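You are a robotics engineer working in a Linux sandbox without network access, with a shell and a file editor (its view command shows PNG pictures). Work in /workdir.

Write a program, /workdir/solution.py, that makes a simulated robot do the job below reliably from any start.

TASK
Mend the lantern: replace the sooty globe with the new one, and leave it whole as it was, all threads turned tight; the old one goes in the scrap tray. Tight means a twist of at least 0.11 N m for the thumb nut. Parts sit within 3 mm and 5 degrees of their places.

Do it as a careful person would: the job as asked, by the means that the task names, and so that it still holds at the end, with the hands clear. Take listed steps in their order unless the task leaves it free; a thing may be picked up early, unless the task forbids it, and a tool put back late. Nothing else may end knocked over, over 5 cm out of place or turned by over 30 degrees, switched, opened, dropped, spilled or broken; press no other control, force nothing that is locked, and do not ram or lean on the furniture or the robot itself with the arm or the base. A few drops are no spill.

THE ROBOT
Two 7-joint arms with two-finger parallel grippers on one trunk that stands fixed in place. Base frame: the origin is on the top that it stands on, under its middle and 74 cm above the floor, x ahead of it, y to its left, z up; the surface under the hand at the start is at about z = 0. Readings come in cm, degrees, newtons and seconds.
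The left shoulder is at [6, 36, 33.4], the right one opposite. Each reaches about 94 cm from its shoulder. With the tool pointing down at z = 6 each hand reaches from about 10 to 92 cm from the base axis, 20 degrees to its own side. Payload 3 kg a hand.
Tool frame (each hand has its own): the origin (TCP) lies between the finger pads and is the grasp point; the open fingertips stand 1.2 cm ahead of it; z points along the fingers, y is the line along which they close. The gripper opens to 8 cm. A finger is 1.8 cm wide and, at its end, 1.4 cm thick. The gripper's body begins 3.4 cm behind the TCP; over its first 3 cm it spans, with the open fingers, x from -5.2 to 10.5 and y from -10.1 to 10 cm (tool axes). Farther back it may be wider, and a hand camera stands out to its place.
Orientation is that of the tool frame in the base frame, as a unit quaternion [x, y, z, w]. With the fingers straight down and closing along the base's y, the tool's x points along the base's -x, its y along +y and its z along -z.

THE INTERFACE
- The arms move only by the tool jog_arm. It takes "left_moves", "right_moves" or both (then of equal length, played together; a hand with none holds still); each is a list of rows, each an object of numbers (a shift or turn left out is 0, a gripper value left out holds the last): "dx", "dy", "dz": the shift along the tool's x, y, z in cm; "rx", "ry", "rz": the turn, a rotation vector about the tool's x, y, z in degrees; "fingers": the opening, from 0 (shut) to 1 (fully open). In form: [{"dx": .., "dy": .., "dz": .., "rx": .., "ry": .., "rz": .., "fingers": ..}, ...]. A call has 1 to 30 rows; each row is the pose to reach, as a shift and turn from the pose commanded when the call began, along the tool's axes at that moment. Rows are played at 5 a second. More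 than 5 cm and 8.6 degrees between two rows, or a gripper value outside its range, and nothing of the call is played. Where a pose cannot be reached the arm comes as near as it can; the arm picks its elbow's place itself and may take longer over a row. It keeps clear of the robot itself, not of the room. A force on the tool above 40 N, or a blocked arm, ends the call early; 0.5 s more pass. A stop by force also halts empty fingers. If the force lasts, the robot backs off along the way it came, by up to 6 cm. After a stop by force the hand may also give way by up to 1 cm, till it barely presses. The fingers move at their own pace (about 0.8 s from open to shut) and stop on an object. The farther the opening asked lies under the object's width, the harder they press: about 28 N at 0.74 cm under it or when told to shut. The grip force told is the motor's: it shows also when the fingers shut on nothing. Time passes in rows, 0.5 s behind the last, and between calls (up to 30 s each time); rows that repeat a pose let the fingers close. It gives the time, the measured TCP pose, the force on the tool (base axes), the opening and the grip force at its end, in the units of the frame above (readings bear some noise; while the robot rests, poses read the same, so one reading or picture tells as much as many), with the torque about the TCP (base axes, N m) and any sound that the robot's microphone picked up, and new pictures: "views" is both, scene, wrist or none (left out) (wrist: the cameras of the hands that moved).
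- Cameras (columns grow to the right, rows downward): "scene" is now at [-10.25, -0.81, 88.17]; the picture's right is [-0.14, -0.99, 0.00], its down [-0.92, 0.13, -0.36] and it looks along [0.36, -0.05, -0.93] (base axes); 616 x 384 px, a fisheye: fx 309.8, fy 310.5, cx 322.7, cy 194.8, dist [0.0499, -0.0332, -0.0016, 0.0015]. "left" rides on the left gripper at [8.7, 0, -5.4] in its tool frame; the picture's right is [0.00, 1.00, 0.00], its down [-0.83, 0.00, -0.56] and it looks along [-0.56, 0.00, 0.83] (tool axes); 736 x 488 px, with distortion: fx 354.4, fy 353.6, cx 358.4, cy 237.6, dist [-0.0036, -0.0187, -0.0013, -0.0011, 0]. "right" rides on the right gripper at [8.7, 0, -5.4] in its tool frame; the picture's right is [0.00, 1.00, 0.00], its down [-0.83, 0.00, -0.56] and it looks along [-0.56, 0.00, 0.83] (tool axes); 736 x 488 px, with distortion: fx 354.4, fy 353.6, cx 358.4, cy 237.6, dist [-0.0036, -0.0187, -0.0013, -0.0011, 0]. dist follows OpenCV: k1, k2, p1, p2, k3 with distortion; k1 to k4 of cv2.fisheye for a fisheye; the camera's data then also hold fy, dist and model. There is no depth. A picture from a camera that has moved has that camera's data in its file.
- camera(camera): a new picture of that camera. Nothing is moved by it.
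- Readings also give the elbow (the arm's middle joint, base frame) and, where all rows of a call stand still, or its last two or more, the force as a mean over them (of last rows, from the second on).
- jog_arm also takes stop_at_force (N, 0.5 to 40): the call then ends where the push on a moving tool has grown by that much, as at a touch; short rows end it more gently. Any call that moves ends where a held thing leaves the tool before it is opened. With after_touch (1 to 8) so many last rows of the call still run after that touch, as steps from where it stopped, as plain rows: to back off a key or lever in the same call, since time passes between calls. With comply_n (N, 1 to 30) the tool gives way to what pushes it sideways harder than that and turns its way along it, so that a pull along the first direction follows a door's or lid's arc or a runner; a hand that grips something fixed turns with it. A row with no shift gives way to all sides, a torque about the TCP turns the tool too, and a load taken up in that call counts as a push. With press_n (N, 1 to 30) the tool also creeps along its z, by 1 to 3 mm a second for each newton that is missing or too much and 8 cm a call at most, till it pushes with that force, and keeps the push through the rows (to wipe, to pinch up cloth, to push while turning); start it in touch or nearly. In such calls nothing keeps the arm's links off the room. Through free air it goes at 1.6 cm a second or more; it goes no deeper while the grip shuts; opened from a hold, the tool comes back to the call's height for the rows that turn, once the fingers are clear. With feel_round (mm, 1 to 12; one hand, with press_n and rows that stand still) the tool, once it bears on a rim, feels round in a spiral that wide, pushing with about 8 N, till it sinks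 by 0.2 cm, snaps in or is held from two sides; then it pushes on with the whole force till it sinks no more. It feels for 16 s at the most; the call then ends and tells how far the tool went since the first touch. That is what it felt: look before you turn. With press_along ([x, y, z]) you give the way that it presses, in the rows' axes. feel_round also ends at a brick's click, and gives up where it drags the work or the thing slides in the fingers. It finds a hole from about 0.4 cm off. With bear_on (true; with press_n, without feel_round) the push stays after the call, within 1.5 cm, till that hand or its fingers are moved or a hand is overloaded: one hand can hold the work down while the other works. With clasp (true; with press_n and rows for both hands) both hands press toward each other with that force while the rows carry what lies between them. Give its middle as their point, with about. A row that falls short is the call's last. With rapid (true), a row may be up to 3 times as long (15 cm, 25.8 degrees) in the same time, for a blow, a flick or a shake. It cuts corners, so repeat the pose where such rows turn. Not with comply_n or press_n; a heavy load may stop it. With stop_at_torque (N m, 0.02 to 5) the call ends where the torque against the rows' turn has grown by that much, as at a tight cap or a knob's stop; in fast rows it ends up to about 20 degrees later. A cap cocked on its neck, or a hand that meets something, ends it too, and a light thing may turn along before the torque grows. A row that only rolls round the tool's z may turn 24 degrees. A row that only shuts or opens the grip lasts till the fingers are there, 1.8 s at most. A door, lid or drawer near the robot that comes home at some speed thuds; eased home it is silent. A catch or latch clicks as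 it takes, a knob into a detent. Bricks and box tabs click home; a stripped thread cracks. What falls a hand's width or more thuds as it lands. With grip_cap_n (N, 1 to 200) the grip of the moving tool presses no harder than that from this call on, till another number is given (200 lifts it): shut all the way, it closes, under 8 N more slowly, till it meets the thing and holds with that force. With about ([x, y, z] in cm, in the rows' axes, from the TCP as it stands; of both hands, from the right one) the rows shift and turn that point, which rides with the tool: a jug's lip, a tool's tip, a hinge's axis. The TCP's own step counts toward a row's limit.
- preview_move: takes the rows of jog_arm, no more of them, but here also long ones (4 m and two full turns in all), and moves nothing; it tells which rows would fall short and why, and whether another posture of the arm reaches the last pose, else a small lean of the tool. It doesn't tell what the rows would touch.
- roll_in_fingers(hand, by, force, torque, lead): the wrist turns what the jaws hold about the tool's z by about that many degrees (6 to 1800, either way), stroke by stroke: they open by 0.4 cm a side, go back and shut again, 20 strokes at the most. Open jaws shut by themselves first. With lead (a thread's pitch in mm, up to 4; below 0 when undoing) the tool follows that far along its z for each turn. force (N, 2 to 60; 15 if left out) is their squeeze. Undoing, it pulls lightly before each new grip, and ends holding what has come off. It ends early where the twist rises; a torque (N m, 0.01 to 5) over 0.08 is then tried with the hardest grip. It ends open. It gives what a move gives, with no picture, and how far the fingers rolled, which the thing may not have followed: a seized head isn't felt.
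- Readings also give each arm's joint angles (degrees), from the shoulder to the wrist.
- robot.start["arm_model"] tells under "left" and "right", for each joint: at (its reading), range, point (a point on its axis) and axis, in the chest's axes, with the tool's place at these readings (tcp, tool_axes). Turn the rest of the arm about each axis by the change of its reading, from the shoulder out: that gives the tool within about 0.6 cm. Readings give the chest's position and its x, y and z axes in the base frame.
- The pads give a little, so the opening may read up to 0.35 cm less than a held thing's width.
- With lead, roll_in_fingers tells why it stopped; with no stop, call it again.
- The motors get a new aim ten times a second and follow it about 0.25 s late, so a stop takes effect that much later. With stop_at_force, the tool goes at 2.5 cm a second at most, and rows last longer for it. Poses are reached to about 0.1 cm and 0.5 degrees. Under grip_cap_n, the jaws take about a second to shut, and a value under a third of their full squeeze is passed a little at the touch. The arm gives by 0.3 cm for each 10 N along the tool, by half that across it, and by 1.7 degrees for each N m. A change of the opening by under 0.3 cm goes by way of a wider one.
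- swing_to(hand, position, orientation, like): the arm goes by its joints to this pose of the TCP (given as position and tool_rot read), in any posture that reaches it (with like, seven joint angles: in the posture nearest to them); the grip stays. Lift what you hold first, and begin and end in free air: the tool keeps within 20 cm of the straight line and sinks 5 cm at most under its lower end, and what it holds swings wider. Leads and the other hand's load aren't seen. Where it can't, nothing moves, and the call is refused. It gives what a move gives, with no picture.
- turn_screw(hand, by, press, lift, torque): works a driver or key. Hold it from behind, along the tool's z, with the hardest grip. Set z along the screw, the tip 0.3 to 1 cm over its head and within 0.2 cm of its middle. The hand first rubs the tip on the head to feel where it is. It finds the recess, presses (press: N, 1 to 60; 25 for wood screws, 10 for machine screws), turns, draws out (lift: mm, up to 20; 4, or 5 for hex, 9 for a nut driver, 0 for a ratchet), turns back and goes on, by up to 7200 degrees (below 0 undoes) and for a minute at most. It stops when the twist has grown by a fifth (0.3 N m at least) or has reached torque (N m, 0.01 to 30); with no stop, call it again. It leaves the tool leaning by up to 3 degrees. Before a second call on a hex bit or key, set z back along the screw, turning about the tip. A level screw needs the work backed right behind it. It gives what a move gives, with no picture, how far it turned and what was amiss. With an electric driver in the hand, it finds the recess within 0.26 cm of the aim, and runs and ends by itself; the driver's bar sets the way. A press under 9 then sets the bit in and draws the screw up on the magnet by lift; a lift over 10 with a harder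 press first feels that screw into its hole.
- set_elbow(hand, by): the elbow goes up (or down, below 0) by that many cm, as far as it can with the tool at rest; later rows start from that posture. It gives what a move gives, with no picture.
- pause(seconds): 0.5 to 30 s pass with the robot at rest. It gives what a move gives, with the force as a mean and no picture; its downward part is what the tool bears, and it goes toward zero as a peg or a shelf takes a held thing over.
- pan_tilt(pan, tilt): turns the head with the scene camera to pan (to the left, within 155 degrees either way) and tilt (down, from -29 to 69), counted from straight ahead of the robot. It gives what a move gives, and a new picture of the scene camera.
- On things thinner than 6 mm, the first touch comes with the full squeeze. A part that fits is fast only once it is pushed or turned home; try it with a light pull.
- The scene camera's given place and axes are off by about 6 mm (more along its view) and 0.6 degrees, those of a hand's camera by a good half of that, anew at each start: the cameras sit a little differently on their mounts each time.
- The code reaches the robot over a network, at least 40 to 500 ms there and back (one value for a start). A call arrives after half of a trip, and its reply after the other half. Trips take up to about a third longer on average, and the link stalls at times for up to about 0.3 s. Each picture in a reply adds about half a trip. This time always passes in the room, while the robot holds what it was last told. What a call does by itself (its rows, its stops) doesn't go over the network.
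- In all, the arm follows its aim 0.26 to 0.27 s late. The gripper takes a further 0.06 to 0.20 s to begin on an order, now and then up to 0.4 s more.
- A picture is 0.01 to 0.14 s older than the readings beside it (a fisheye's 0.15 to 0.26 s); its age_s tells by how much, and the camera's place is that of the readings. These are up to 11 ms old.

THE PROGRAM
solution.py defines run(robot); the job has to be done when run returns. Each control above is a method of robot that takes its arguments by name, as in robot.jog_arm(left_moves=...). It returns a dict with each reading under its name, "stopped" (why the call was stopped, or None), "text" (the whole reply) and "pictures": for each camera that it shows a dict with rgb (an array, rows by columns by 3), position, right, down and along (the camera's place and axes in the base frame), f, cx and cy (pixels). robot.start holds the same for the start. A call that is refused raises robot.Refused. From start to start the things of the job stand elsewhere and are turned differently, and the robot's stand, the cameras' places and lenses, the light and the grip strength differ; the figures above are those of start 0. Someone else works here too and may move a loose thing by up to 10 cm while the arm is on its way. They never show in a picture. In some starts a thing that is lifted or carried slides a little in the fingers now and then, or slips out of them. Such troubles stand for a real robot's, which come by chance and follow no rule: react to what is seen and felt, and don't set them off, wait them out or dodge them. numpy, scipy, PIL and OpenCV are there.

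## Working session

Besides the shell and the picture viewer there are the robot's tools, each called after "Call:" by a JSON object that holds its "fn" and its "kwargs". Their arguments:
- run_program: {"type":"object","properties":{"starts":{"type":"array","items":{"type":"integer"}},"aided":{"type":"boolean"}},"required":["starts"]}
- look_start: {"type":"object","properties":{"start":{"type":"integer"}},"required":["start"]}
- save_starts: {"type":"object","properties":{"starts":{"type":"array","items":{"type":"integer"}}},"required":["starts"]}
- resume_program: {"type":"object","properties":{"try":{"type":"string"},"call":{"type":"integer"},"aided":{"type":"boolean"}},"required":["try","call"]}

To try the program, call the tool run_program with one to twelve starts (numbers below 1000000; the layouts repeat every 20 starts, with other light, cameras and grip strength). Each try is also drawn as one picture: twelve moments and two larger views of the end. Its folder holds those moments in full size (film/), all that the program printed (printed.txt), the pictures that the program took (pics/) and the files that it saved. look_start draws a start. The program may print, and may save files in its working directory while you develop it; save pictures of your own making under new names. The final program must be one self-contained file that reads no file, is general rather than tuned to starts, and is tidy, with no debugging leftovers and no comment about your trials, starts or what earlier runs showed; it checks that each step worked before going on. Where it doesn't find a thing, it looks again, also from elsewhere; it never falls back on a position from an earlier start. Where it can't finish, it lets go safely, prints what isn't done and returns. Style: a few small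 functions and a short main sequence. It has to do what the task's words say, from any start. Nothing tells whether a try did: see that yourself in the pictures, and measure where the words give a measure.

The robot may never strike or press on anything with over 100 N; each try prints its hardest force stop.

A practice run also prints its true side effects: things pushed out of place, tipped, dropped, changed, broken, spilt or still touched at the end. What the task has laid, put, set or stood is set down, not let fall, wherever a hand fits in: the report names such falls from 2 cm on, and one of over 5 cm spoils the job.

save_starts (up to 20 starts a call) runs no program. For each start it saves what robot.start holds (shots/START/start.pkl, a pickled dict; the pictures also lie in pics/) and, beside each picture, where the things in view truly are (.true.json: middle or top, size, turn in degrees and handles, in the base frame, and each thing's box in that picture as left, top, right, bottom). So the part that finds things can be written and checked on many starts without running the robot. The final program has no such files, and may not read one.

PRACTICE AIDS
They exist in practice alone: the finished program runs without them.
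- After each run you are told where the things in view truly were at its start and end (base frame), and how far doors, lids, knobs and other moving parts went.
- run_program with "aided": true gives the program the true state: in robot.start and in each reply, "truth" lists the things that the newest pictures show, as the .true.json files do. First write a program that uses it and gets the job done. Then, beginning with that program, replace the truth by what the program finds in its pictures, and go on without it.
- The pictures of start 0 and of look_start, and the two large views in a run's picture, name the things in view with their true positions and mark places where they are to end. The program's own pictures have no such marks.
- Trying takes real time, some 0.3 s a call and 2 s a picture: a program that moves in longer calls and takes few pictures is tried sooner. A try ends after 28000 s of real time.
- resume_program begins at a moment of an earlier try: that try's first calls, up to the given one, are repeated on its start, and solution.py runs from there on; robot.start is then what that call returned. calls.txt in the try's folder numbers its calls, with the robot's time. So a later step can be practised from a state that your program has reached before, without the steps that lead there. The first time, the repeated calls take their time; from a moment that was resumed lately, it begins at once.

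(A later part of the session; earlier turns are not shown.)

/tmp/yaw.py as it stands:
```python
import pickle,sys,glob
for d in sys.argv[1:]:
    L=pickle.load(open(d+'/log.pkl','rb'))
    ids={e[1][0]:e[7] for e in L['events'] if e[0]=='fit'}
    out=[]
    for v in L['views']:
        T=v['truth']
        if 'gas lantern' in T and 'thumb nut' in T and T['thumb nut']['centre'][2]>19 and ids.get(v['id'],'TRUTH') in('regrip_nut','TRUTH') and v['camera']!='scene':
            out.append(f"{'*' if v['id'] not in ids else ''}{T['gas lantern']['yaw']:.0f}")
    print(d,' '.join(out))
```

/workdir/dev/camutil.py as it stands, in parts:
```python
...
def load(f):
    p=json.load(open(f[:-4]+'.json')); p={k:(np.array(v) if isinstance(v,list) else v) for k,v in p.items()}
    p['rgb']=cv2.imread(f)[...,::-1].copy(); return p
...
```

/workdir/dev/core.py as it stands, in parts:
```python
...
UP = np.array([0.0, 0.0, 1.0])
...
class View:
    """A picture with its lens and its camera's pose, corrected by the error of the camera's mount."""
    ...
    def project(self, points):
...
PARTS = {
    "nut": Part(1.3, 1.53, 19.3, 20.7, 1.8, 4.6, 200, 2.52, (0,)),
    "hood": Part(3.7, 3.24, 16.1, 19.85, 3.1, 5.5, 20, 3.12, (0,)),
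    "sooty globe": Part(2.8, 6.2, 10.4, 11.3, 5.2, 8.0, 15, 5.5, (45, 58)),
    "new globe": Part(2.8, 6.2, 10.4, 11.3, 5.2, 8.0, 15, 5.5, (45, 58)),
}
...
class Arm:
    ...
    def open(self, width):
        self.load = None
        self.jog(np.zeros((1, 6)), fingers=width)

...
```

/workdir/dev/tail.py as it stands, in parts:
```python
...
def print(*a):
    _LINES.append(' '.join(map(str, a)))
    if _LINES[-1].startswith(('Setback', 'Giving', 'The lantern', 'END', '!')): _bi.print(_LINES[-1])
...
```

```bash
cd /workdir; n=$(grep -n "Setback: the new globe is no" runs/018_start6/log.txt | cut -d: -f1); sed -n "$((n-12)),$((n+48))p" runs/018_start6/log.txt | sed 's/  */ /g' | cut -c1-170
```

```text
 sight v36 call 209 new globe True score 0.64 [51.21 17.54 0. ] true [51.2 17.6 0. ] tilt 0
210 414.2 l approach<reach_for p[51.26 17.6 22.78] F[ 0.7 -0.2 0. ] Mz0.02 w7.98 g0.0 q7 35 
 fit sight v[37] new globe [51.19 17.59 0. 0. 0. ] seen 0.76 err [-0.01 -0.01 0. ] tilt 0 yaw 146.0
 sight v37 call 211 new globe True score 0.87 [51.19 17.59 0. ] true [51.2 17.6 0. ] tilt 0
212 417.1 l approach<reach_for p[51.23 17.68 9.82] F[-0.4 -0.5 -0.1] Mz-0.03 w7.98 g0.0 q7 28 
 fit sight v[38] new globe [51.16 17.6 0. 0. 0. ] seen 0.83 err [-0.04 0. 0. ] tilt 0 yaw 146.0
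 sight v38 call 213 new globe True score 0.97 [51.16 17.6 0. ] true [51.2 17.6 0. ] tilt 0
214 419.1 l reach_for<put_on p[51.17 17.58 8.35] F[-0.3 0.1 0.6] Mz-0.01 w7.98 g0.1 q7 27 
215 421.8 l reach_for<put_on p[51.1 17.63 5.23] F[ 0. -0.1 0.2] Mz0.03 w7.98 g0.1 q7 26 
216 424.5 l close_on<put_on p[51.11 17.63 5.24] F[-0.8 0.1 0.7] Mz-0.02 w5.55 g12.7 q7 26 
217 426.1 l lift<put_on p[51.1 17.48 6.16] F[ 0.8 -0.5 -0.8] Mz0.01 w5.55 g12.8 q7 26 
218 429.0 l rise<go_over p[50.92 17.6 31.71] F[-1.4 0.2 -0.1] Mz0.01 w3.2 g0.2 q7 39 heard: thud | stopped in row 10 (left hand): the held thing left the tool; the comman
Setback: the new globe is no longer between the fingers.
219 430.7 l open<free_hands p[50.88 17.59 31.63] F[-0.3 -0.1 0.1] Mz0.01 w8.0 g0.1 q7 39 
220 432.2 l rise<free_hands p[50.76 17.48 36.03] F[ 0.2 -0.4 -0.3] Mz0.01 w8.0 g0.0 q7 42 
 fit sight v[39] lantern [21.99 20.01 0. 0. 0. ] seen 0.21 err [ 0.29 0.01 -0.05] tilt 0 yaw -57.0
 sight v39 call 221 lantern True score 0.33 [21.99 20.01 0. ] true [21.7 20. 0.05] tilt 0
 sight v39 call 221 tray True score 1.00 [33. -9. 0.] true [32.5 -9.7 0. ] tilt None
 fit sight v[39] new globe [45.68 25.78 0. 0. 0. ] seen 0.18 err [-0.32 0.08 0.3 ] tilt 90 yaw -148.0
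 sight v39 call 221 new globe False score 0.47 None true [46. 25.7 -0.3] tilt 90
222 439.9 l swing<park p[14.21 96.35 47.49] F[-0.2 0.7 0.5] Mz-0.01 w8.0 g0.0 q7 -0 
 sight v40 call 224 leaflet True score 0.71 [ 53.5 -15. 0. ] 
 sight v40 call 224 lantern True score 0.49 [21.99 21.21 0. ] true [21.7 20. 0.05] tilt 0
 sight v40 call 224 tray True score 1.00 [31. -9. 0.] true [32.5 -9.7 0. ] tilt None
 sight v40 call 224 new globe True score 0.71 [31. -9. 0.] true [46. 25.7 -0.3] tilt 90
 choose right 45 [('new globe', np.float64(1.0)), ('lantern', np.float64(5.7))]
225 449.8 r open<reach_for p[ 14.3 -96.33 47.5 ] F[-0.2 0.2 1. ] Mz0.01 w8.01 g0.0 q7 -1 
226 456.8 r swing<go_over p[31.01 -9. 35.96] F[0.3 0.5 0. ] Mz0.02 w8.01 g0.0 q7 -44 
228 458.4 r approach<reach_for p[31.02 -9.01 35.97] F[-0.9 0.1 -0.1] Mz-0.01 w8.01 g0.0 q7 -44 
 fit sight v[41] new globe [ 31.87 -10.2 0.4 0. 0. ] seen 0.41 err [-14.13 -35.9 0.7 ] tilt 90 yaw -148.0
 sight v41 call 229 new globe True score 0.99 [ 31.87 -10.2 0.4 ] true [46. 25.7 -0.3] tilt 90
230 461.3 r approach<reach_for p[ 31.66 -10.21 22.77] F[-0.3 1. -0.2] Mz-0.01 w8.01 g0.0 q7 -34 
 fit sight v[42] new globe [ 31.92 -10.08 0.4 0. 0. ] seen 0.69 err [-14.08 -35.78 0.7 ] tilt 90 yaw -148.0
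 sight v42 call 231 new globe True score 1.00 [ 31.92 -10.08 0.4 ] true [46. 25.7 -0.3] tilt 90
232 464.2 r approach<reach_for p[31.85 -9.93 9.61] F[-0.2 0. 0.3] Mz0.01 w8.01 g0.0 q7 -22 
 fit sight v[43] new globe [ 31.98 -10.03 0.4 0. 0. ] seen 0.59 err [-14.02 -35.73 0.7 ] tilt 90 yaw -148.0
 sight v43 call 233 new globe True score 1.00 [ 31.98 -10.03 0.4 ] true [46. 25.7 -0.3] tilt 90
234 466.3 r reach_for<put_on p[31.94 -9.99 8.62] F[-0.2 0.3 -0.4] Mz0.01 w8.01 g0.1 q7 -22 
235 468.9 r reach_for<put_on p[ 32.08 -10.1 5.64] F[-0.5 -0.8 -0.4] Mz0.0 w8.01 g0.0 q7 -19 
236 471.6 r close_on<put_on p[ 32.07 -10.1 5.63] F[ 0.7 -0.2 -0.3] Mz0.0 w5.58 g13.1 q7 -19 
237 473.3 r lift<put_on p[ 32.08 -10.13 6.62] F[-0.7 0.4 -0.4] Mz0.02 w5.58 g13.2 q7 -20 
238 476.3 r rise<go_over p[ 32.03 -10.01 35.95] F[0.2 0.4 0.3] Mz-0.01 w5.58 g13.2 q7 -45 
239 480.2 r swing<go_over p[22.02 21.28 36.07] F[-0.2 -1.2 -0.3] Mz-0.03 w5.58 g13.2 q7 54 
241 481.8 r approach<seat p[22. 21.22 35.98] F[-0.3 0. -0.6] Mz0.01 w5.58 g13.3 q7 54 
 fit sight v[44] lantern [21.68 20.23 0. 0. 0. ] seen 0.73 err [-0.02 0.23 -0.05] tilt 0 yaw -57.0
 sight v44 call 242 lantern True score 0.40 [21.68 20.23 0. ] true [21.7 20. 0.05] tilt 0
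243 484.2 r approach<seat p[21.77 20.26 27.77] F[ 0. -0.5 -1.2] Mz-0.02 w5.58 g13.1 q7 48 
 fit sight v[45] lantern [21.68 20.18 0. 0. 0. ] seen 0.65 err [-0.02 0.18 -0.05] tilt 0 yaw -57.0
 sight v45 call 244 lantern True score 0.48 [21.68 20.18 0. ] true [21.7 20. 0.05] tilt 0
245 486.2 r thread_on<seat p[21.65 20.16 27.87] F[-0.3 0.6 -0.4] Mz0.05 w5.58 g14.0 q7 48 
 fit pose_in_hand v[46] new globe [21.72 20.09 23.27 -0.3 1.09] seen 0.12 err [-24.28 -5.61 23.57] tilt 90 yaw -148.0
Setback: the new globe doesn't show upright between the fingers.
 choose right 45 [('lantern', np.float64(5.7))]
247 490.8 r rise<go_over p[21.53 20.15 36.05] F[ 0.3 -0.1 0.2] Mz0.0 w5.58 g13.4 q7 53 
248 493.2 r swing<go_over p[41.04 19.97 36.03] F[-0.6 0.7 -0.8] Mz0.0 w5.58 g13.0 q7 60 
250 496.4 r set_down<set_aside p[40.93 19.78 9. ] F[0.6 0.1 0.1] Mz-0.02 w5.58 g13.4 q7 43 
 fit pose_in_hand v[47] new globe [40.77 19.86 4.3 1.23 2.98] seen 0.06 err [-5.23 -5.84 4.6 ] tilt 90 yaw -148.0
Setback: the new globe doesn't show upright between the fingers.
 choose right 45 [('lantern', np.float64(5.7))]
252 502.4 r rise<go_over p[41. 19.93 36.01] F[ 0.3 1.2 -0.9] Mz0.01 w5.58 g13.0 q7 61 
253 503.9 r swing<go_over p[40.99 19.94 35.99] F[-0.3 0.6 -1.2] Mz0.02 w5.58 g13.4 q7 61 
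```

```bash
cd /workdir; cat > /tmp/crop.py <<'E'
import pickle,sys,cv2,numpy as np
sys.path.insert(0,'dev')
from core import View
# usage: out run:name:id,id ...
tiles=[]
for spec in sys.argv[2:]:
    d,name,ids=spec.split(':'); L=pickle.load(open(f'runs/{d}/log.pkl','rb'))
    if ids=='tipped': ids=[v['id'] for v in L['views'] if v['truth'].get(name,{}).get('tilt',0)>20][:12]
    else: ids=[int(i) for i in ids.split(',')]
    for i in ids:
        v=dict(L['views'][i]); v['rgb']=cv2.imdecode(v['rgb'],1); t=v['truth'].get(name)
        if not t: continue
        V=View(v); c=np.array(t['centre']); u=V.project(c); r=max(t['size'])*0.95*v['f']/np.linalg.norm(c-V.eye)+6
        M=np.array([[120/r,0,120-u[0]*120/r],[0,120/r,120-u[1]*120/r]])
        im=cv2.warpAffine(v['rgb'][...,::-1].copy(),M,(240,240),flags=cv2.INTER_CUBIC)
        cv2.putText(im,f"{d[9:]} v{i} {v['camera'][0]} t{t.get('tilt')} d{np.linalg.norm(c-V.eye):.0f}",(2,14),0,0.45,(255,0,0),1); tiles.append(im)
while len(tiles)%6: tiles.append(0*tiles[0])
cv2.imwrite(sys.argv[1],np.vstack([np.hstack(tiles[k:k+6]) for k in range(0,len(tiles),6)]))
E
python3 /tmp/crop.py /tmp/a.png "018_start6:new globe:39,40" "018_start18:hood:tipped" "018_start32:thumb nut:tipped" "018_start17:thumb nut:tipped" "018_start11:thumb nut:24,25,52,53,54"; python3 - <<'E'
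import pickle
L=pickle.load(open('/workdir/runs/018_start18/log.pkl','rb'))
print([v['truth']['hood'] for v in L['views'] if 'hood' in v['truth']][-1])
L=pickle.load(open('/workdir/runs/018_start6/log.pkl','rb'))
print(L['views'][39]['truth']['new globe'])
E
```

```text
{'name': 'hood', 'centre': [20.2, 8.8, 2.2], 'size': [7.3, 7.3, 3.2], 'yaw': -128.0, 'tilt': 123, 'foot_top_z': [-3.0, 7.4]}
{'name': 'new globe', 'centre': [46.0, 25.7, 2.8], 'size': [5.6, 5.6, 6.2], 'yaw': -148.0, 'tilt': 90, 'foot_top_z': [-0.5, 6.1]}
```

View /tmp/a.png

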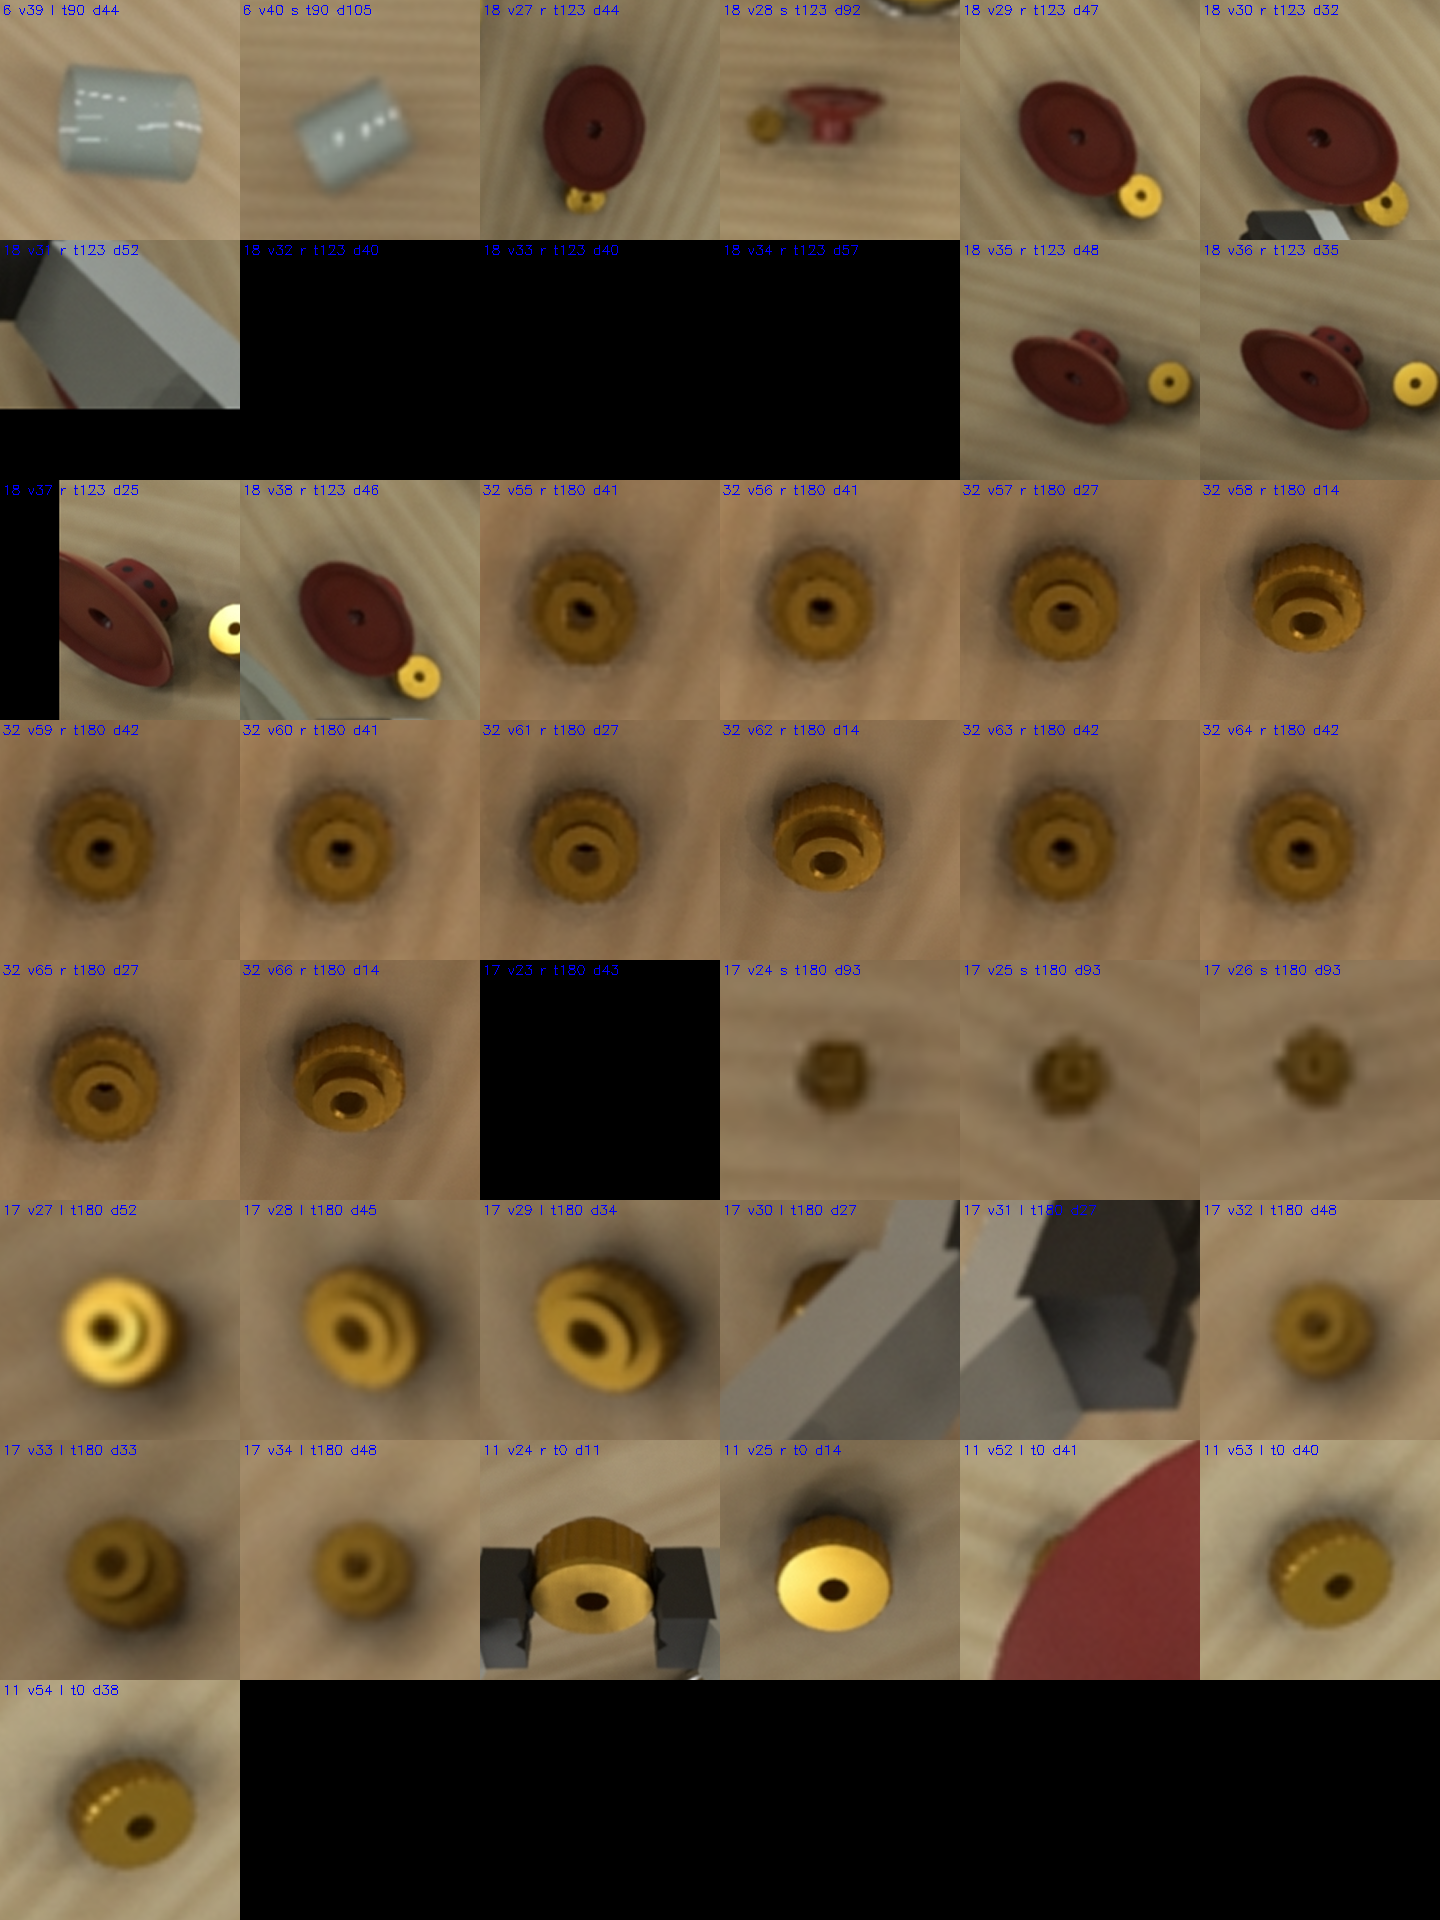

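```bash
cd /workdir; f=runs/018_start17/log.txt; n=$(grep -n "Setback: the nut is no" $f | head -1 | cut -d: -f1); sed -n "$n,\$p" $f | grep -E "sight .* nut|fit .* nut|Setback|choose|preview|refused" | sed 's/  */ /g; s/np.float64//g' | cut -c1-150 | head -75
```

```text
Setback: the nut is no longer between the fingers.
 sight v23 call 131 nut False score 0.11 None true [20.8 -3. 0.05] tilt 180
 sight v24 call 134 nut False score 0.48 None true [20.8 -3. 0.05] tilt 180
 sight v25 call 136 nut False score 0.53 None true [20.8 -3. 0.05] tilt 180
 sight v26 call 138 nut False score 0.46 None true [20.8 -3. 0.05] tilt 180
 fit sight v[27] nut [21.19 -2.78 0. 0. 0. ] seen 0.81 err [ 0.39 0.22 -0.05] tilt 180 yaw 147.0
 sight v27 call 140 nut True score 0.66 [21.19 -2.78 0. ] true [20.8 -3. 0.05] tilt 180
 choose left 0 [('hood', (6.0))]
 choose left 0 [('lantern', (6.0))]
 choose left 45 [('sooty globe', (5.9)), ('tray', (4.7))]
Setback: the sooty globe is no longer between the fingers.
 choose left 45 [('sooty globe', (5.9)), ('tray', (4.8))]
 choose left 45 [('new globe', (5.0)), ('lantern', (5.9))]
 choose right 0 [('hood', (5.8)), ('lantern', (6.0))]
 choose right 0 [('nut', (4.5)), ('lantern', (6.0))]
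 fit sight v[57] nut [20.77 -2.99 0. 0. 0. ] seen 0.95 err [-0.03 0.01 -0.05] tilt 180 yaw 147.0
 sight v57 call 283 nut True score 0.82 [20.77 -2.99 0. ] true [20.8 -3. 0.05] tilt 180
 fit sight v[58] nut [20.73 -3.05 0. 0. 0. ] seen 0.83 err [-0.07 -0.05 -0.05] tilt 180 yaw 147.0
 sight v58 call 285 nut True score 0.87 [20.73 -3.05 0. ] true [20.8 -3. 0.05] tilt 180
 fit sight v[59] nut [20.64 -3.07 0. 0. 0. ] seen 0.33 err [-0.16 -0.07 -0.05] tilt 180 yaw 147.0
 sight v59 call 287 nut False score 0.97 [20.73 -3.05 0. ] true [20.8 -3. 0.05] tilt 180
Setback: the nut isn't where it was.
 fit sight v[60] nut [20.75 -3.02 0. 0. 0. ] seen 0.95 err [-0.05 -0.02 -0.05] tilt 180 yaw 147.0
 sight v60 call 290 nut True score 0.80 [20.75 -3.02 0. ] true [20.8 -3. 0.05] tilt 180
 choose right 0 [('nut', (4.0)), ('lantern', (6.0))]
 fit sight v[61] nut [20.74 -3.01 0. 0. 0. ] seen 0.98 err [-0.06 -0.01 -0.05] tilt 180 yaw 147.0
 sight v61 call 295 nut True score 0.81 [20.74 -3.01 0. ] true [20.8 -3. 0.05] tilt 180
 fit sight v[62] nut [20.76 -3.04 0. 0. 0. ] seen 0.84 err [-0.04 -0.04 -0.05] tilt 180 yaw 147.0
 sight v62 call 297 nut True score 0.88 [20.76 -3.04 0. ] true [20.8 -3. 0.05] tilt 180
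 fit sight v[63] nut [20.66 -3.12 0. 0. 0. ] seen 0.38 err [-0.14 -0.12 -0.05] tilt 180 yaw 147.0
 sight v63 call 299 nut False score 0.97 [20.76 -3.04 0. ] true [20.8 -3. 0.05] tilt 180
Setback: the nut isn't where it was.
 fit sight v[64] nut [20.76 -3.04 0. 0. 0. ] seen 0.94 err [-0.04 -0.04 -0.05] tilt 180 yaw 147.0
 sight v64 call 302 nut True score 0.82 [20.76 -3.04 0. ] true [20.8 -3. 0.05] tilt 180
 choose right 0 [('nut', (4.0)), ('lantern', (6.0))]
 fit sight v[65] nut [20.78 -3.04 0. 0. 0. ] seen 0.95 err [-0.02 -0.04 -0.05] tilt 180 yaw 147.0
 sight v65 call 307 nut True score 0.82 [20.78 -3.04 0. ] true [20.8 -3. 0.05] tilt 180
 fit sight v[66] nut [20.74 -3.05 0. 0. 0. ] seen 0.78 err [-0.06 -0.05 -0.05] tilt 180 yaw 147.0
 sight v66 call 309 nut True score 0.88 [20.74 -3.05 0. ] true [20.8 -3. 0.05] tilt 180
 fit sight v[67] nut [20.68 -3.12 0. 0. 0. ] seen 0.42 err [-0.12 -0.12 -0.05] tilt 180 yaw 147.0
 sight v67 call 311 nut True score 0.98 [20.68 -3.12 0. ] true [20.8 -3. 0.05] tilt 180
Setback: the nut is no longer between the fingers.
 fit sight v[72] nut [48.34 7.05 0. 0. 0. ] seen 0.98 err [ 0.14 -0.25 -0.05] tilt 0 yaw 41.0
 sight v72 call 330 nut True score 0.72 [48.34 7.05 0. ] true [48.2 7.3 0.05] tilt 0
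 choose left 0 [('nut', (-0.4)), ('lantern', (6.0))]
 fit sight v[73] nut [48.33 7.24 0. 0. 0. ] seen 0.86 err [ 0.13 -0.06 -0.05] tilt 0 yaw 41.0
 sight v73 call 336 nut True score 0.71 [48.33 7.24 0. ] true [48.2 7.3 0.05] tilt 0
 fit sight v[74] nut [48.28 7.27 0. 0. 0. ] seen 0.94 err [ 0.08 -0.03 -0.05] tilt 0 yaw 41.0
 sight v74 call 338 nut True score 0.82 [48.28 7.27 0. ] true [48.2 7.3 0.05] tilt 0
 fit sight v[75] nut [48.29 7.29 0. 0. 0. ] seen 0.94 err [ 0.09 -0.01 -0.05] tilt 0 yaw 41.0
 sight v75 call 340 nut True score 0.98 [48.29 7.29 0. ] true [48.2 7.3 0.05] tilt 0
Setback: the nut is no longer between the fingers.
 fit sight v[76] nut [48.29 6.82 0. 0. 0. ] seen 0.97 err [ 0.19 0.02 -0.05] tilt 0 yaw 43.0
 sight v76 call 349 nut True score 0.70 [48.29 6.82 0. ] true [48.1 6.8 0.05] tilt 0
 choose left 0 [('nut', (-0.5)), ('lantern', (6.0))]
Setback: the left arm finds no way down to the nut.
 choose left 0 [('nut', (-0.5)), ('lantern', (6.0))]
Setback: the left arm finds no way down to the nut.
```

```bash
cd /workdir; f=runs/018_start23/log.txt; grep -E "choose|Setback|preview|refused|sight .* (new globe|leaflet)" $f | sed 's/  */ /g; s/np.float64//g' | cut -c1-190 | head -30; echo; f=runs/018_start19/log.txt; n=$(grep -n "Setback" $f | head -1 | cut -d: -f1); sed -n "$((n-12)),$((n+4))p" $f | sed 's/  */ /g; s/np.float64//g' | cut -c1-170
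```

```text
 sight v0 call 4 leaflet True score 0.79 [44.5 4.5 0. ] 
 sight v1 call 6 leaflet True score 0.79 [44.5 4.5 0. ] 
 sight v1 call 6 new globe True score 0.90 [18.4 28.8 0. ] true [18.1 28.7 0. ] tilt 0
 choose right 0 [('nut', (1.2))]
 choose right 0 [('lantern', (0.6))]
 choose right 0 [('hood', (0.6))]
Setback: the hood is no longer between the fingers.
 choose right 0 [('hood', (0.6))]
 choose right 0 [('lantern', (0.7))]
 choose left 45 [('sooty globe', (5.9)), ('tray', (5.7))]
 choose left 58 [('new globe', (1.4)), ('lantern', (5.9))]
 preview left hand would fall short: row 7, 8, 9, 10 (row 7: the arm would meet the robot's body; short by 2.3 cm and 0.0 degrees; no clear posture reaches the last pose from here; it does w
 preview left hand would fall short: row 7, 8, 9, 10 (row 7: the arm would meet the robot's body; short by 2.3 cm and 0.0 degrees; no clear posture reaches the last pose from here; it does w
 preview left hand would fall short: row 7, 8, 9, 10 (row 7: the arm would meet the robot's body; short by 2.0 cm and 0.0 degrees; no clear posture reaches the last pose from here; it does w
 preview left hand would fall short: row 7, 8, 9, 10 (row 7: the arm would meet the robot's body; short by 2.1 cm and 0.0 degrees; no clear posture reaches the last pose from here; it does w
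 preview left hand would fall short: row 7, 8, 9, 10 (row 7: the arm would meet the robot's body; short by 0.8 cm and 0.0 degrees; no clear posture reaches the last pose from here; it does w
 preview left hand would fall short: row 7, 8, 9, 10 (row 7: the arm would meet the robot's body; short by 0.8 cm and 0.0 degrees; no clear posture reaches the last pose from here; it does w
 preview left hand would fall short: row 7, 8, 9, 10 (row 7: the arm would meet the robot's body; short by 2.0 cm and 0.0 degrees; no clear posture reaches the last pose from here; it does w
 preview left hand would fall short: row 7, 8, 9, 10 (row 7: the arm would meet the robot's body; short by 0.6 cm and 0.0 degrees; no clear posture reaches the last pose from here; it does w
 preview left hand would fall short: row 7, 8, 9, 10 (row 7: the arm would meet the robot's body; short by 0.6 cm and 0.0 degrees; no clear posture reaches the last pose from here; it does w
 preview left hand would fall short: row 7, 8, 9, 10 (row 7: the arm would meet the robot's body; short by 2.3 cm and 0.0 degrees; no clear posture reaches the last pose from here; it does w
 preview left hand would fall short: row 7, 8, 9, 10 (row 7: the arm would meet the robot's body; short by 2.0 cm and 0.0 degrees; no clear posture reaches the last pose from here; it does w
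 refused swing_to it found no way there; nothing moved
Setback: the left arm finds no way down to the new globe.
 choose left 58 [('new globe', (1.4)), ('lantern', (5.9))]
 preview left hand would fall short: row 7, 8, 9, 10 (row 7: the arm would meet the robot's body; short by 2.3 cm and 0.0 degrees; no clear posture reaches the last pose from here; it does w
 preview left hand would fall short: row 7, 8, 9, 10 (row 7: the arm would meet the robot's body; short by 2.3 cm and 0.0 degrees; no clear posture reaches the last pose from here; it does w
 preview left hand would fall short: row 7, 8, 9, 10 (row 7: the arm would meet the robot's body; short by 2.0 cm and 0.0 degrees; no clear posture reaches the last pose from here; it does w
 preview left hand would fall short: row 7, 8, 9, 10 (row 7: the arm would meet the robot's body; short by 2.1 cm and 0.0 degrees; no clear posture reaches the last pose from here; it does w
 preview left hand would fall short: row 7, 8, 9, 10 (row 7: the arm would meet the robot's body; short by 0.8 cm and 0.0 degrees; no clear posture reaches the last pose from here; it does w

 fit sight v[40] lantern [17.82 6.28 0. 0. 0. ] seen 0.78 err [-0.28 -0.02 -0.05] tilt 0 yaw -57.0
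 sight v40 call 227 lantern True score 0.53 [17.82 6.28 0. ] true [18.1 6.3 0.05] tilt 0
228 403.6 r approach<seat p[17.82 6.4 27.85] F[ 0.1 -0.8 -0.6] Mz-0.01 w5.56 g14.6 q7 7 
 fit sight v[41] lantern [17.89 6.31 0. 0. 0. ] seen 0.67 err [-0.21 0.01 -0.05] tilt 0 yaw -57.0
 sight v41 call 229 lantern True score 0.60 [17.89 6.31 0. ] true [18.1 6.3 0.05] tilt 0
230 405.1 r thread_on<seat p[17.83 6.4 27.86] F[-0.1 0.6 -0.9] Mz0.02 w5.56 g14.6 q7 7 
 fit pose_in_hand v[42] new globe [17.79 6.51 22.72 0.27 0.04] seen 0.56 err [-0.01 0.11 -0.08] tilt 0 yaw 109.0
232 406.6 r thread_on<seat p[17.96 6.24 26.82] F[ 0.6 0.7 -1.1] Mz0.01 w5.56 g14.6 q7 7 
233 412.7 r thread_on<seat p[17.91 6.09 16.82] F[ 0.4 0.2 -0.9] Mz0.01 w5.56 g14.5 q7 6 
234 415.2 r thread_on<seat p[17.92 6.12 16.15] F[-0.4 0.7 -0.9] Mz0.01 w5.56 g14.2 q7 6 
235 416.3 r seat<put_on p[17.92 6.11 16.05] F[ 1.1 -0.1 -0.9] Mz0.03 w5.56 g14.5 q7 6 
236 417.7 r seat<put_on p[17.96 6.18 15.94] F[ 0.2 -0.9 -0.3] Mz0.02 w5.56 g14.9 q7 6 stopped in row 3 (right hand): the force on the tool changed by as much as was asked
Setback: the new globe doesn't sink home.
 choose right 45 [('lantern', (5.9))]
237 422.3 r rise<go_over p[17.96 6.21 36.05] F[ 0.4 -0.5 -0.9] Mz0.0 w5.56 g14.1 q7 8 
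238 425.5 r swing<go_over p[44. -1.05 36.03] F[ 0.3 0.1 -0.1] Mz-0.02 w5.56 g14.1 q7 -66 
240 428.3 r set_down<set_aside p[43.98 -0.92 9.14] F[ 0. -0.3 -0.3] Mz0.01 w5.56 g15.0 q7 -36 
```

```bash
cd /workdir; cat > /tmp/slide.py <<'E'
import sys,pickle,numpy as np,collections
sys.path.insert(0,'dev')
from core import *
np.set_printoptions(suppress=True, precision=2)
N={'nut':'thumb nut'}
S=collections.defaultdict(list)
for d in sys.argv[1:]:
    L=pickle.load(open(d+'/log.pkl','rb'))
    for e in L['events']:
        if e[0]!='fit': continue
        _,ids,m0,things,a,poses,seen,who=e; v=L['views'][ids[-1]]; name=things[0][0]; t=v['truth'].get(N.get(name,name),{})
        if who=='pose_in_hand':
            ax=np.array([v['right'],v['down'],v['along']]).T
            tool=ax@np.array([[0,1,0],[-.83,0,-.56],[-.56,0,.83]]); tcp=np.array(v['position'])-tool@[8.7,0,-5.4]
            off=poses[0,:3]-tcp+UP*PARTS[name].grip
            if np.linalg.norm(off)>0.3 or np.hypot(*poses[0,3:])>2.5 or t.get('tilt',0)>1: print(d[5:],name,ids,off,poses[0,3:],round(seen[0],2),'true tilt',t.get('tilt'))
        if who=='sight' and name in PARTS and t and poses[0,2]<5:
            dist=np.linalg.norm(np.array(v['position'])-poses[0,:3]); ok=np.linalg.norm(poses[0,:2]-t['centre'][:2])<3
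            S[name,'near' if dist<20 else 'mid' if dist<35 else 'far',t.get('tilt') if ok else 'wrong'].append(seen[0])
for k in sorted(S,key=str): print(k,len(S[k]),np.sort(S[k])[:6],np.sort(S[k])[-2:])
E
python3 /tmp/slide.py runs/015_start* runs/018_start*; grep -h TRUTH runs/018_start*/log.txt | awk '{printf "%s %s | ", $5, $NF; if (NR%2==0) print ""}'; python3 /tmp/yaw.py runs/018_start{9,10,11,13,15,16,19,32} | sed 's/\*-[0-9]* //g'
```

```text
015_start1 hood [28] [-0.09  0.   -0.43] [ 0.49 -0.06] 0.99 true tilt 1
015_start1 nut [59] [-0.06 -0.01 -0.37] [0.91 0.45] 0.95 true tilt 1
015_start2 sooty globe [33] [-0.03 -0.03  0.33] [0. 0.] 0.25 true tilt 0
018_start10 nut [24] [-0.06 -0.01 -0.32] [-0.25 -0.27] 0.92 true tilt 0
018_start11 sooty globe [33] [0.   0.06 0.49] [0. 0.] 0.25 true tilt 0
018_start15 sooty globe [34] [-0.27 -0.29 -0.01] [0. 0.] 0.47 true tilt 0
018_start15 new globe [42] [-0.03 -0.04 -1.03] [-0.24  0.15] 0.6 true tilt 0
018_start16 sooty globe [33] [-0.01 -0.03  0.4 ] [0. 0.] 0.29 true tilt 0
018_start23 nut [24] [ 0.06  0.11 -0.44] [-0.07 -0.01] 0.92 true tilt 0
018_start23 sooty globe [36] [ 0.09 -0.15 -0.7 ] [0. 0.] 0.24 true tilt 0
018_start6 nut [24] [-0.02 -0.03 -0.38] [0.11 0.05] 0.94 true tilt 0
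018_start6 new globe [46] [ 0.02 -0.08  0.66] [-0.3   1.09] 0.12 true tilt 90
018_start6 new globe [47] [-0.19  0.11  0.53] [1.23 2.98] 0.06 true tilt 90
018_start6 new globe [48] [ 0.17 -0.06  1.11] [-0.07 -0.17] 0.02 true tilt 90
018_start6 new globe [49] [-0.18  0.09  0.44] [1.13 2.75] 0.04 true tilt 90
018_start6 new globe [50] [ 0.18 -0.03  1.25] [-0.03 -0.07] 0.01 true tilt 90
018_start6 new globe [51] [ 0.17 -0.03  1.05] [-0.07 -0.17] 0.01 true tilt 90
018_start6 new globe [52] [ 0.08 -0.02  0.53] [0. 0.] 0.0 true tilt 90
018_start6 new globe [53] [ 0.17 -0.02  1.13] [-0.04 -0.11] 0.02 true tilt 90
018_start9 hood [31] [-0.03  0.11 -0.47] [ 0.27 -0.03] 0.97 true tilt 0
('hood', 'far', 'wrong') 11 [0.2  0.22 0.22 0.23 0.23 0.23] [0.24 0.25]
('hood', 'far', 0) 26 [0.82 0.82 0.82 0.82 0.82 0.82] [0.82 0.82]
('hood', 'far', 123) 1 [0.19] [0.19]
('hood', 'mid', 0) 22 [0.82 0.82 0.82 0.82 0.82 0.82] [0.86 0.9 ]
('hood', 'near', 0) 41 [0.77 0.82 0.85 0.89 0.9  0.9 ] [1. 1.]
('new globe', 'far', 'wrong') 1 [0.41] [0.41]
('new globe', 'far', 0) 22 [0.45 0.5  0.56 0.57 0.6  0.61] [0.76 0.76]
('new globe', 'far', 90) 1 [0.18] [0.18]
('new globe', 'mid', 'wrong') 1 [0.69] [0.69]
('new globe', 'mid', 0) 22 [0.66 0.76 0.77 0.8  0.8  0.81] [0.92 0.92]
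('new globe', 'near', 'wrong') 1 [0.59] [0.59]
('new globe', 'near', 0) 21 [0.55 0.61 0.8  0.8  0.81 0.81] [0.93 0.94]
('nut', 'far', 0) 26 [0.69 0.78 0.83 0.83 0.84 0.84] [0.98 1.  ]
('nut', 'far', 180) 14 [0.8  0.8  0.81 0.83 0.88 0.88] [0.95 0.98]
('nut', 'mid', 0) 20 [0.58 0.7  0.72 0.77 0.77 0.8 ] [0.95 0.97]
('nut', 'mid', 180) 7 [0.78 0.78 0.78 0.81 0.83 0.84] [0.84 0.86]
('nut', 'near', 0) 39 [0.83 0.83 0.84 0.84 0.84 0.86] [1. 1.]
('nut', 'near', 180) 7 [0.33 0.33 0.38 0.38 0.38 0.42] [0.42 0.42]
('sooty globe', 'mid', 0) 19 [0.54 0.68 0.76 0.78 0.79 0.82] [0.93 0.99]
('sooty globe', 'near', 0) 1 [0.85] [0.85]
-73.0 -172.0 | -75.0 171.0 | 
-11.0 158.0 | -15.0 137.0 | 
-131.0 159.0 | -139.0 140.0 | 
-147.0 135.0 | -90.0 -38.0 | 
-93.0 -63.0 | -146.0 169.0 | 
-151.0 151.0 | -68.0 -110.0 | 
-73.0 -132.0 | -88.0 -35.0 | 
-90.0 -55.0 | -141.0 -68.0 | 
-144.0 -93.0 | runs/018_start9 -131 -128 -127 -127 -127 -127 -127 -127 -126 -126 -126 -127 -127 -129 -130 -132 -134 -134 -140 -141 *-144
runs/018_start10 -72 -70 -70 -69 -68 -68 -67 -67 -67 -67 -66 -67 -67 -68 -68 -70 -70 -72 -74 -73 *-75
runs/018_start11 -18 -12 -12 -12 -10 -10 -10 -8 -7 -7 -7 -9 -9 -9 -9 -9 -9 -10 -11 *-15
runs/018_start13 -135 -131 -131 -131 -131 -130 -130 -130 -130 -130 -131 -131 -131 -131 -131 -131 -131 -131 -137 -137 -137 -139 -140 -143 *-147
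runs/018_start15 -90 -87 -87 -86 -86 -86 -86 -86 -84 -84 -84 -84 -84 -84 -84 -85 -86 -89 -90 -90 *-93
runs/018_start16 -142 -141 -141 -141 -141 -142 -141 -141 -141 -141 -141 -141 -142 -142 -142 -144 -144 -146 -146 *-151
runs/018_start19 -68 -61 -61 -60 -59 -58 -58 -58 -57 -57 -57 -57 -58 -58 -59 -60 -64 -64 -65 -69 -68 *-73
runs/018_start32 -83 -79 -78 -77 -77 -77 -77 -76 -76 -76 -76 -76 -78 -81 -81 -82 -85 -87 -87 -88 *-90
```

```bash
cd /workdir; f=runs/018_start13/log.txt; grep -E "run_down|snug_up|TRUTH|fit regrip" $f | grep -v -E "bear_down" | tail -n +10 | sed 's/  */ /g' | awk '/roll<snug/{match($0,/Mz[-0-9.]*/); printf "%s ", substr($0,RSTART+2,RLENGTH-2); next} {print substr($0,1,120)}' | tail -32
```

```text
339 611.7 r roll<run_down p[34.91 2.71 21.48] F[-3.5 0.4 6.7] Mz0.03 w2.5 g28.3 q7 84 
 fit regrip_nut v[66] nut [34.95 2.68 19.62 0. 0. ] seen 0.91 err [ 0.05 -0.02 0.07] tilt 0 yaw 29.0
344 620.0 r regrip_nut<run_down p[34.91 2.73 21.31] F[-0.2 -0.6 0. ] Mz0.0 w4.19 g0.0 q7 -189 
347 626.7 r roll<run_down p[35. 2.71 21.24] F[-1.4 2.4 3.6] Mz-0.01 w2.56 g28.1 q7 84 
 fit regrip_nut v[67] nut [35.03 2.58 19.56 0. 0. ] seen 0.92 err [ 0.03 -0.02 0.01] tilt 0 yaw 116.0
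353 637.5 r regrip_nut<run_down p[34.98 2.61 21.39] F[0. 0.5 0. ] Mz0.04 w4.24 g0.1 q7 -189 
357 645.5 r roll<run_down p[35. 2.66 21.31] F[-3.3 -2.7 9.6] Mz0.04 w2.53 g27.5 q7 84 
 fit regrip_nut v[68] nut [35.04 2.59 19.46 0. 0. ] seen 0.83 err [ 0.04 -0.01 0.01] tilt 0 yaw -158.0
362 653.9 r regrip_nut<run_down p[35.1 2.6 21.27] F[-0.3 -0.1 0. ] Mz-0.01 w4.22 g0.1 q7 -189 
365 660.4 r roll<run_down p[35.11 2.66 21.2 ] F[-3.9 -1. 8.1] Mz0.03 w2.48 g27.7 q7 84 
 fit regrip_nut v[69] nut [35.01 2.5 19.39 0. 0. ] seen 0.84 err [ 0.01 -0. 0.04] tilt 0 yaw -72.0
370 669.9 r regrip_nut<run_down p[35.08 2.48 21.24] F[-0.1 -0.6 0.7] Mz0.0 w4.17 g0.0 q7 -189 
373 678.4 r roll<run_down p[35.01 2.51 21.18] F[-3.6 -2.5 10.3] Mz0.0 w2.44 g28.1 q7 -59 
374 684.2 r roll<run_down p[34.98 2.56 21.15] F[-1. 0.6 0.5] Mz0.02 w2.44 g28.1 q7 71 stopped in row 23 (right hand): th
 TRUTH [35.0, 2.6, 10.4] -131.0 nut [35.0, 2.6, 20.0] 28.0 rel 159.0
 fit regrip_nut v[71] nut [35.07 2.58 19.34 0. 0. ] seen 0.81 err [ 0.07 -0.02 0.09] tilt 0 yaw 28.0
379 691.1 r regrip_nut<snug_up p[35.11 2.57 21.18] F[ 0.1 -0.1 -0.4] Mz0.06 w4.17 g0.2 q7 -190 
0.0 0.06 0.03 0.07 0.1 0.08 0.08 0.09 0.07 0.02 0.01 0.09 0.05  fit regrip_nut v[72] nut [35.25 2.66 19.33 0. 0. ] seen 0.84 err [0.05 0.06 0.08] tilt 0 yaw 6.0
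402 722.6 r regrip_nut<snug_up p[35.27 2.76 21.1 ] F[0.5 0.4 0.4] Mz-0.01 w4.14 g0.0 q7 -190 
0.08 0.01 -0.02 0.1 0.13  fit regrip_nut v[73] nut [35.27 2.63 19.31 0. 0. ] seen 0.86 err [0.07 0.03 0.06] tilt 0 yaw 3.0
419 745.7 r regrip_nut<snug_up p[35.25 2.63 21.07] F[ 0.1 -0.4 -0.5] Mz-0.02 w4.2 g0.0 q7 -189 
0.04 0.05 0.04  fit regrip_nut v[76] nut [35.29 2.69 19.33 0. 0. ] seen 0.81 err [ 0.09 -0.01 0.08] tilt 0 yaw 2.0
442 781.8 r regrip_nut<run_down p[35.3 2.72 21.15] F[1. 0.1 0.7] Mz0.02 w4.19 g0.1 q7 -188 
445 786.2 r roll<run_down p[35.4 2.79 21.1 ] F[0.9 0. 0.6] Mz0.11 w2.53 g28.7 q7 -185 stopped in row 3 (right hand): the
 TRUTH [35.3, 2.7, 10.4] -139.0 nut [35.3, 2.7, 20.0] 1.0 rel 140.0
 fit regrip_nut v[78] nut [35.37 2.75 19.33 0. 0. ] seen 0.81 err [0.07 0.05 0.08] tilt 0 yaw 1.0
450 790.9 r regrip_nut<snug_up p[35.39 2.8 21.09] F[-1.3 -0.3 0.2] Mz0.03 w4.21 g0.0 q7 -189 
0.1 0.11 0.11 0.03 -0.04 0.16  fit regrip_nut v[79] nut [35.38 2.86 19.34 0. 0. ] seen 0.89 err [0.08 0.06 0.09] tilt 0 yaw -2.0
466 812.1 r regrip_nut<snug_up p[35.42 2.85 21.08] F[-0.4 0.1 0.1] Mz-0.02 w4.12 g0.0 q7 -188 
0.08 0.13 0.12 0.02  fit regrip_nut v[80] nut [35.44 2.96 19.33 0. 0. ] seen 0.84 err [ 0.04 -0.04 0.08] tilt 0 yaw -5.0
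479 829.3 r regrip_nut<snug_up p[35.39 2.94 21.12] F[ 0.3 0.2 -0.1] Mz-0.02 w4.21 g0.1 q7 -189 
0.08 0.11 0.14 0.19  TRUTH [35.5, 3.1, 10.4] -147.0 nut [35.5, 3.1, 20.1] -12.0 rel 135.0
```

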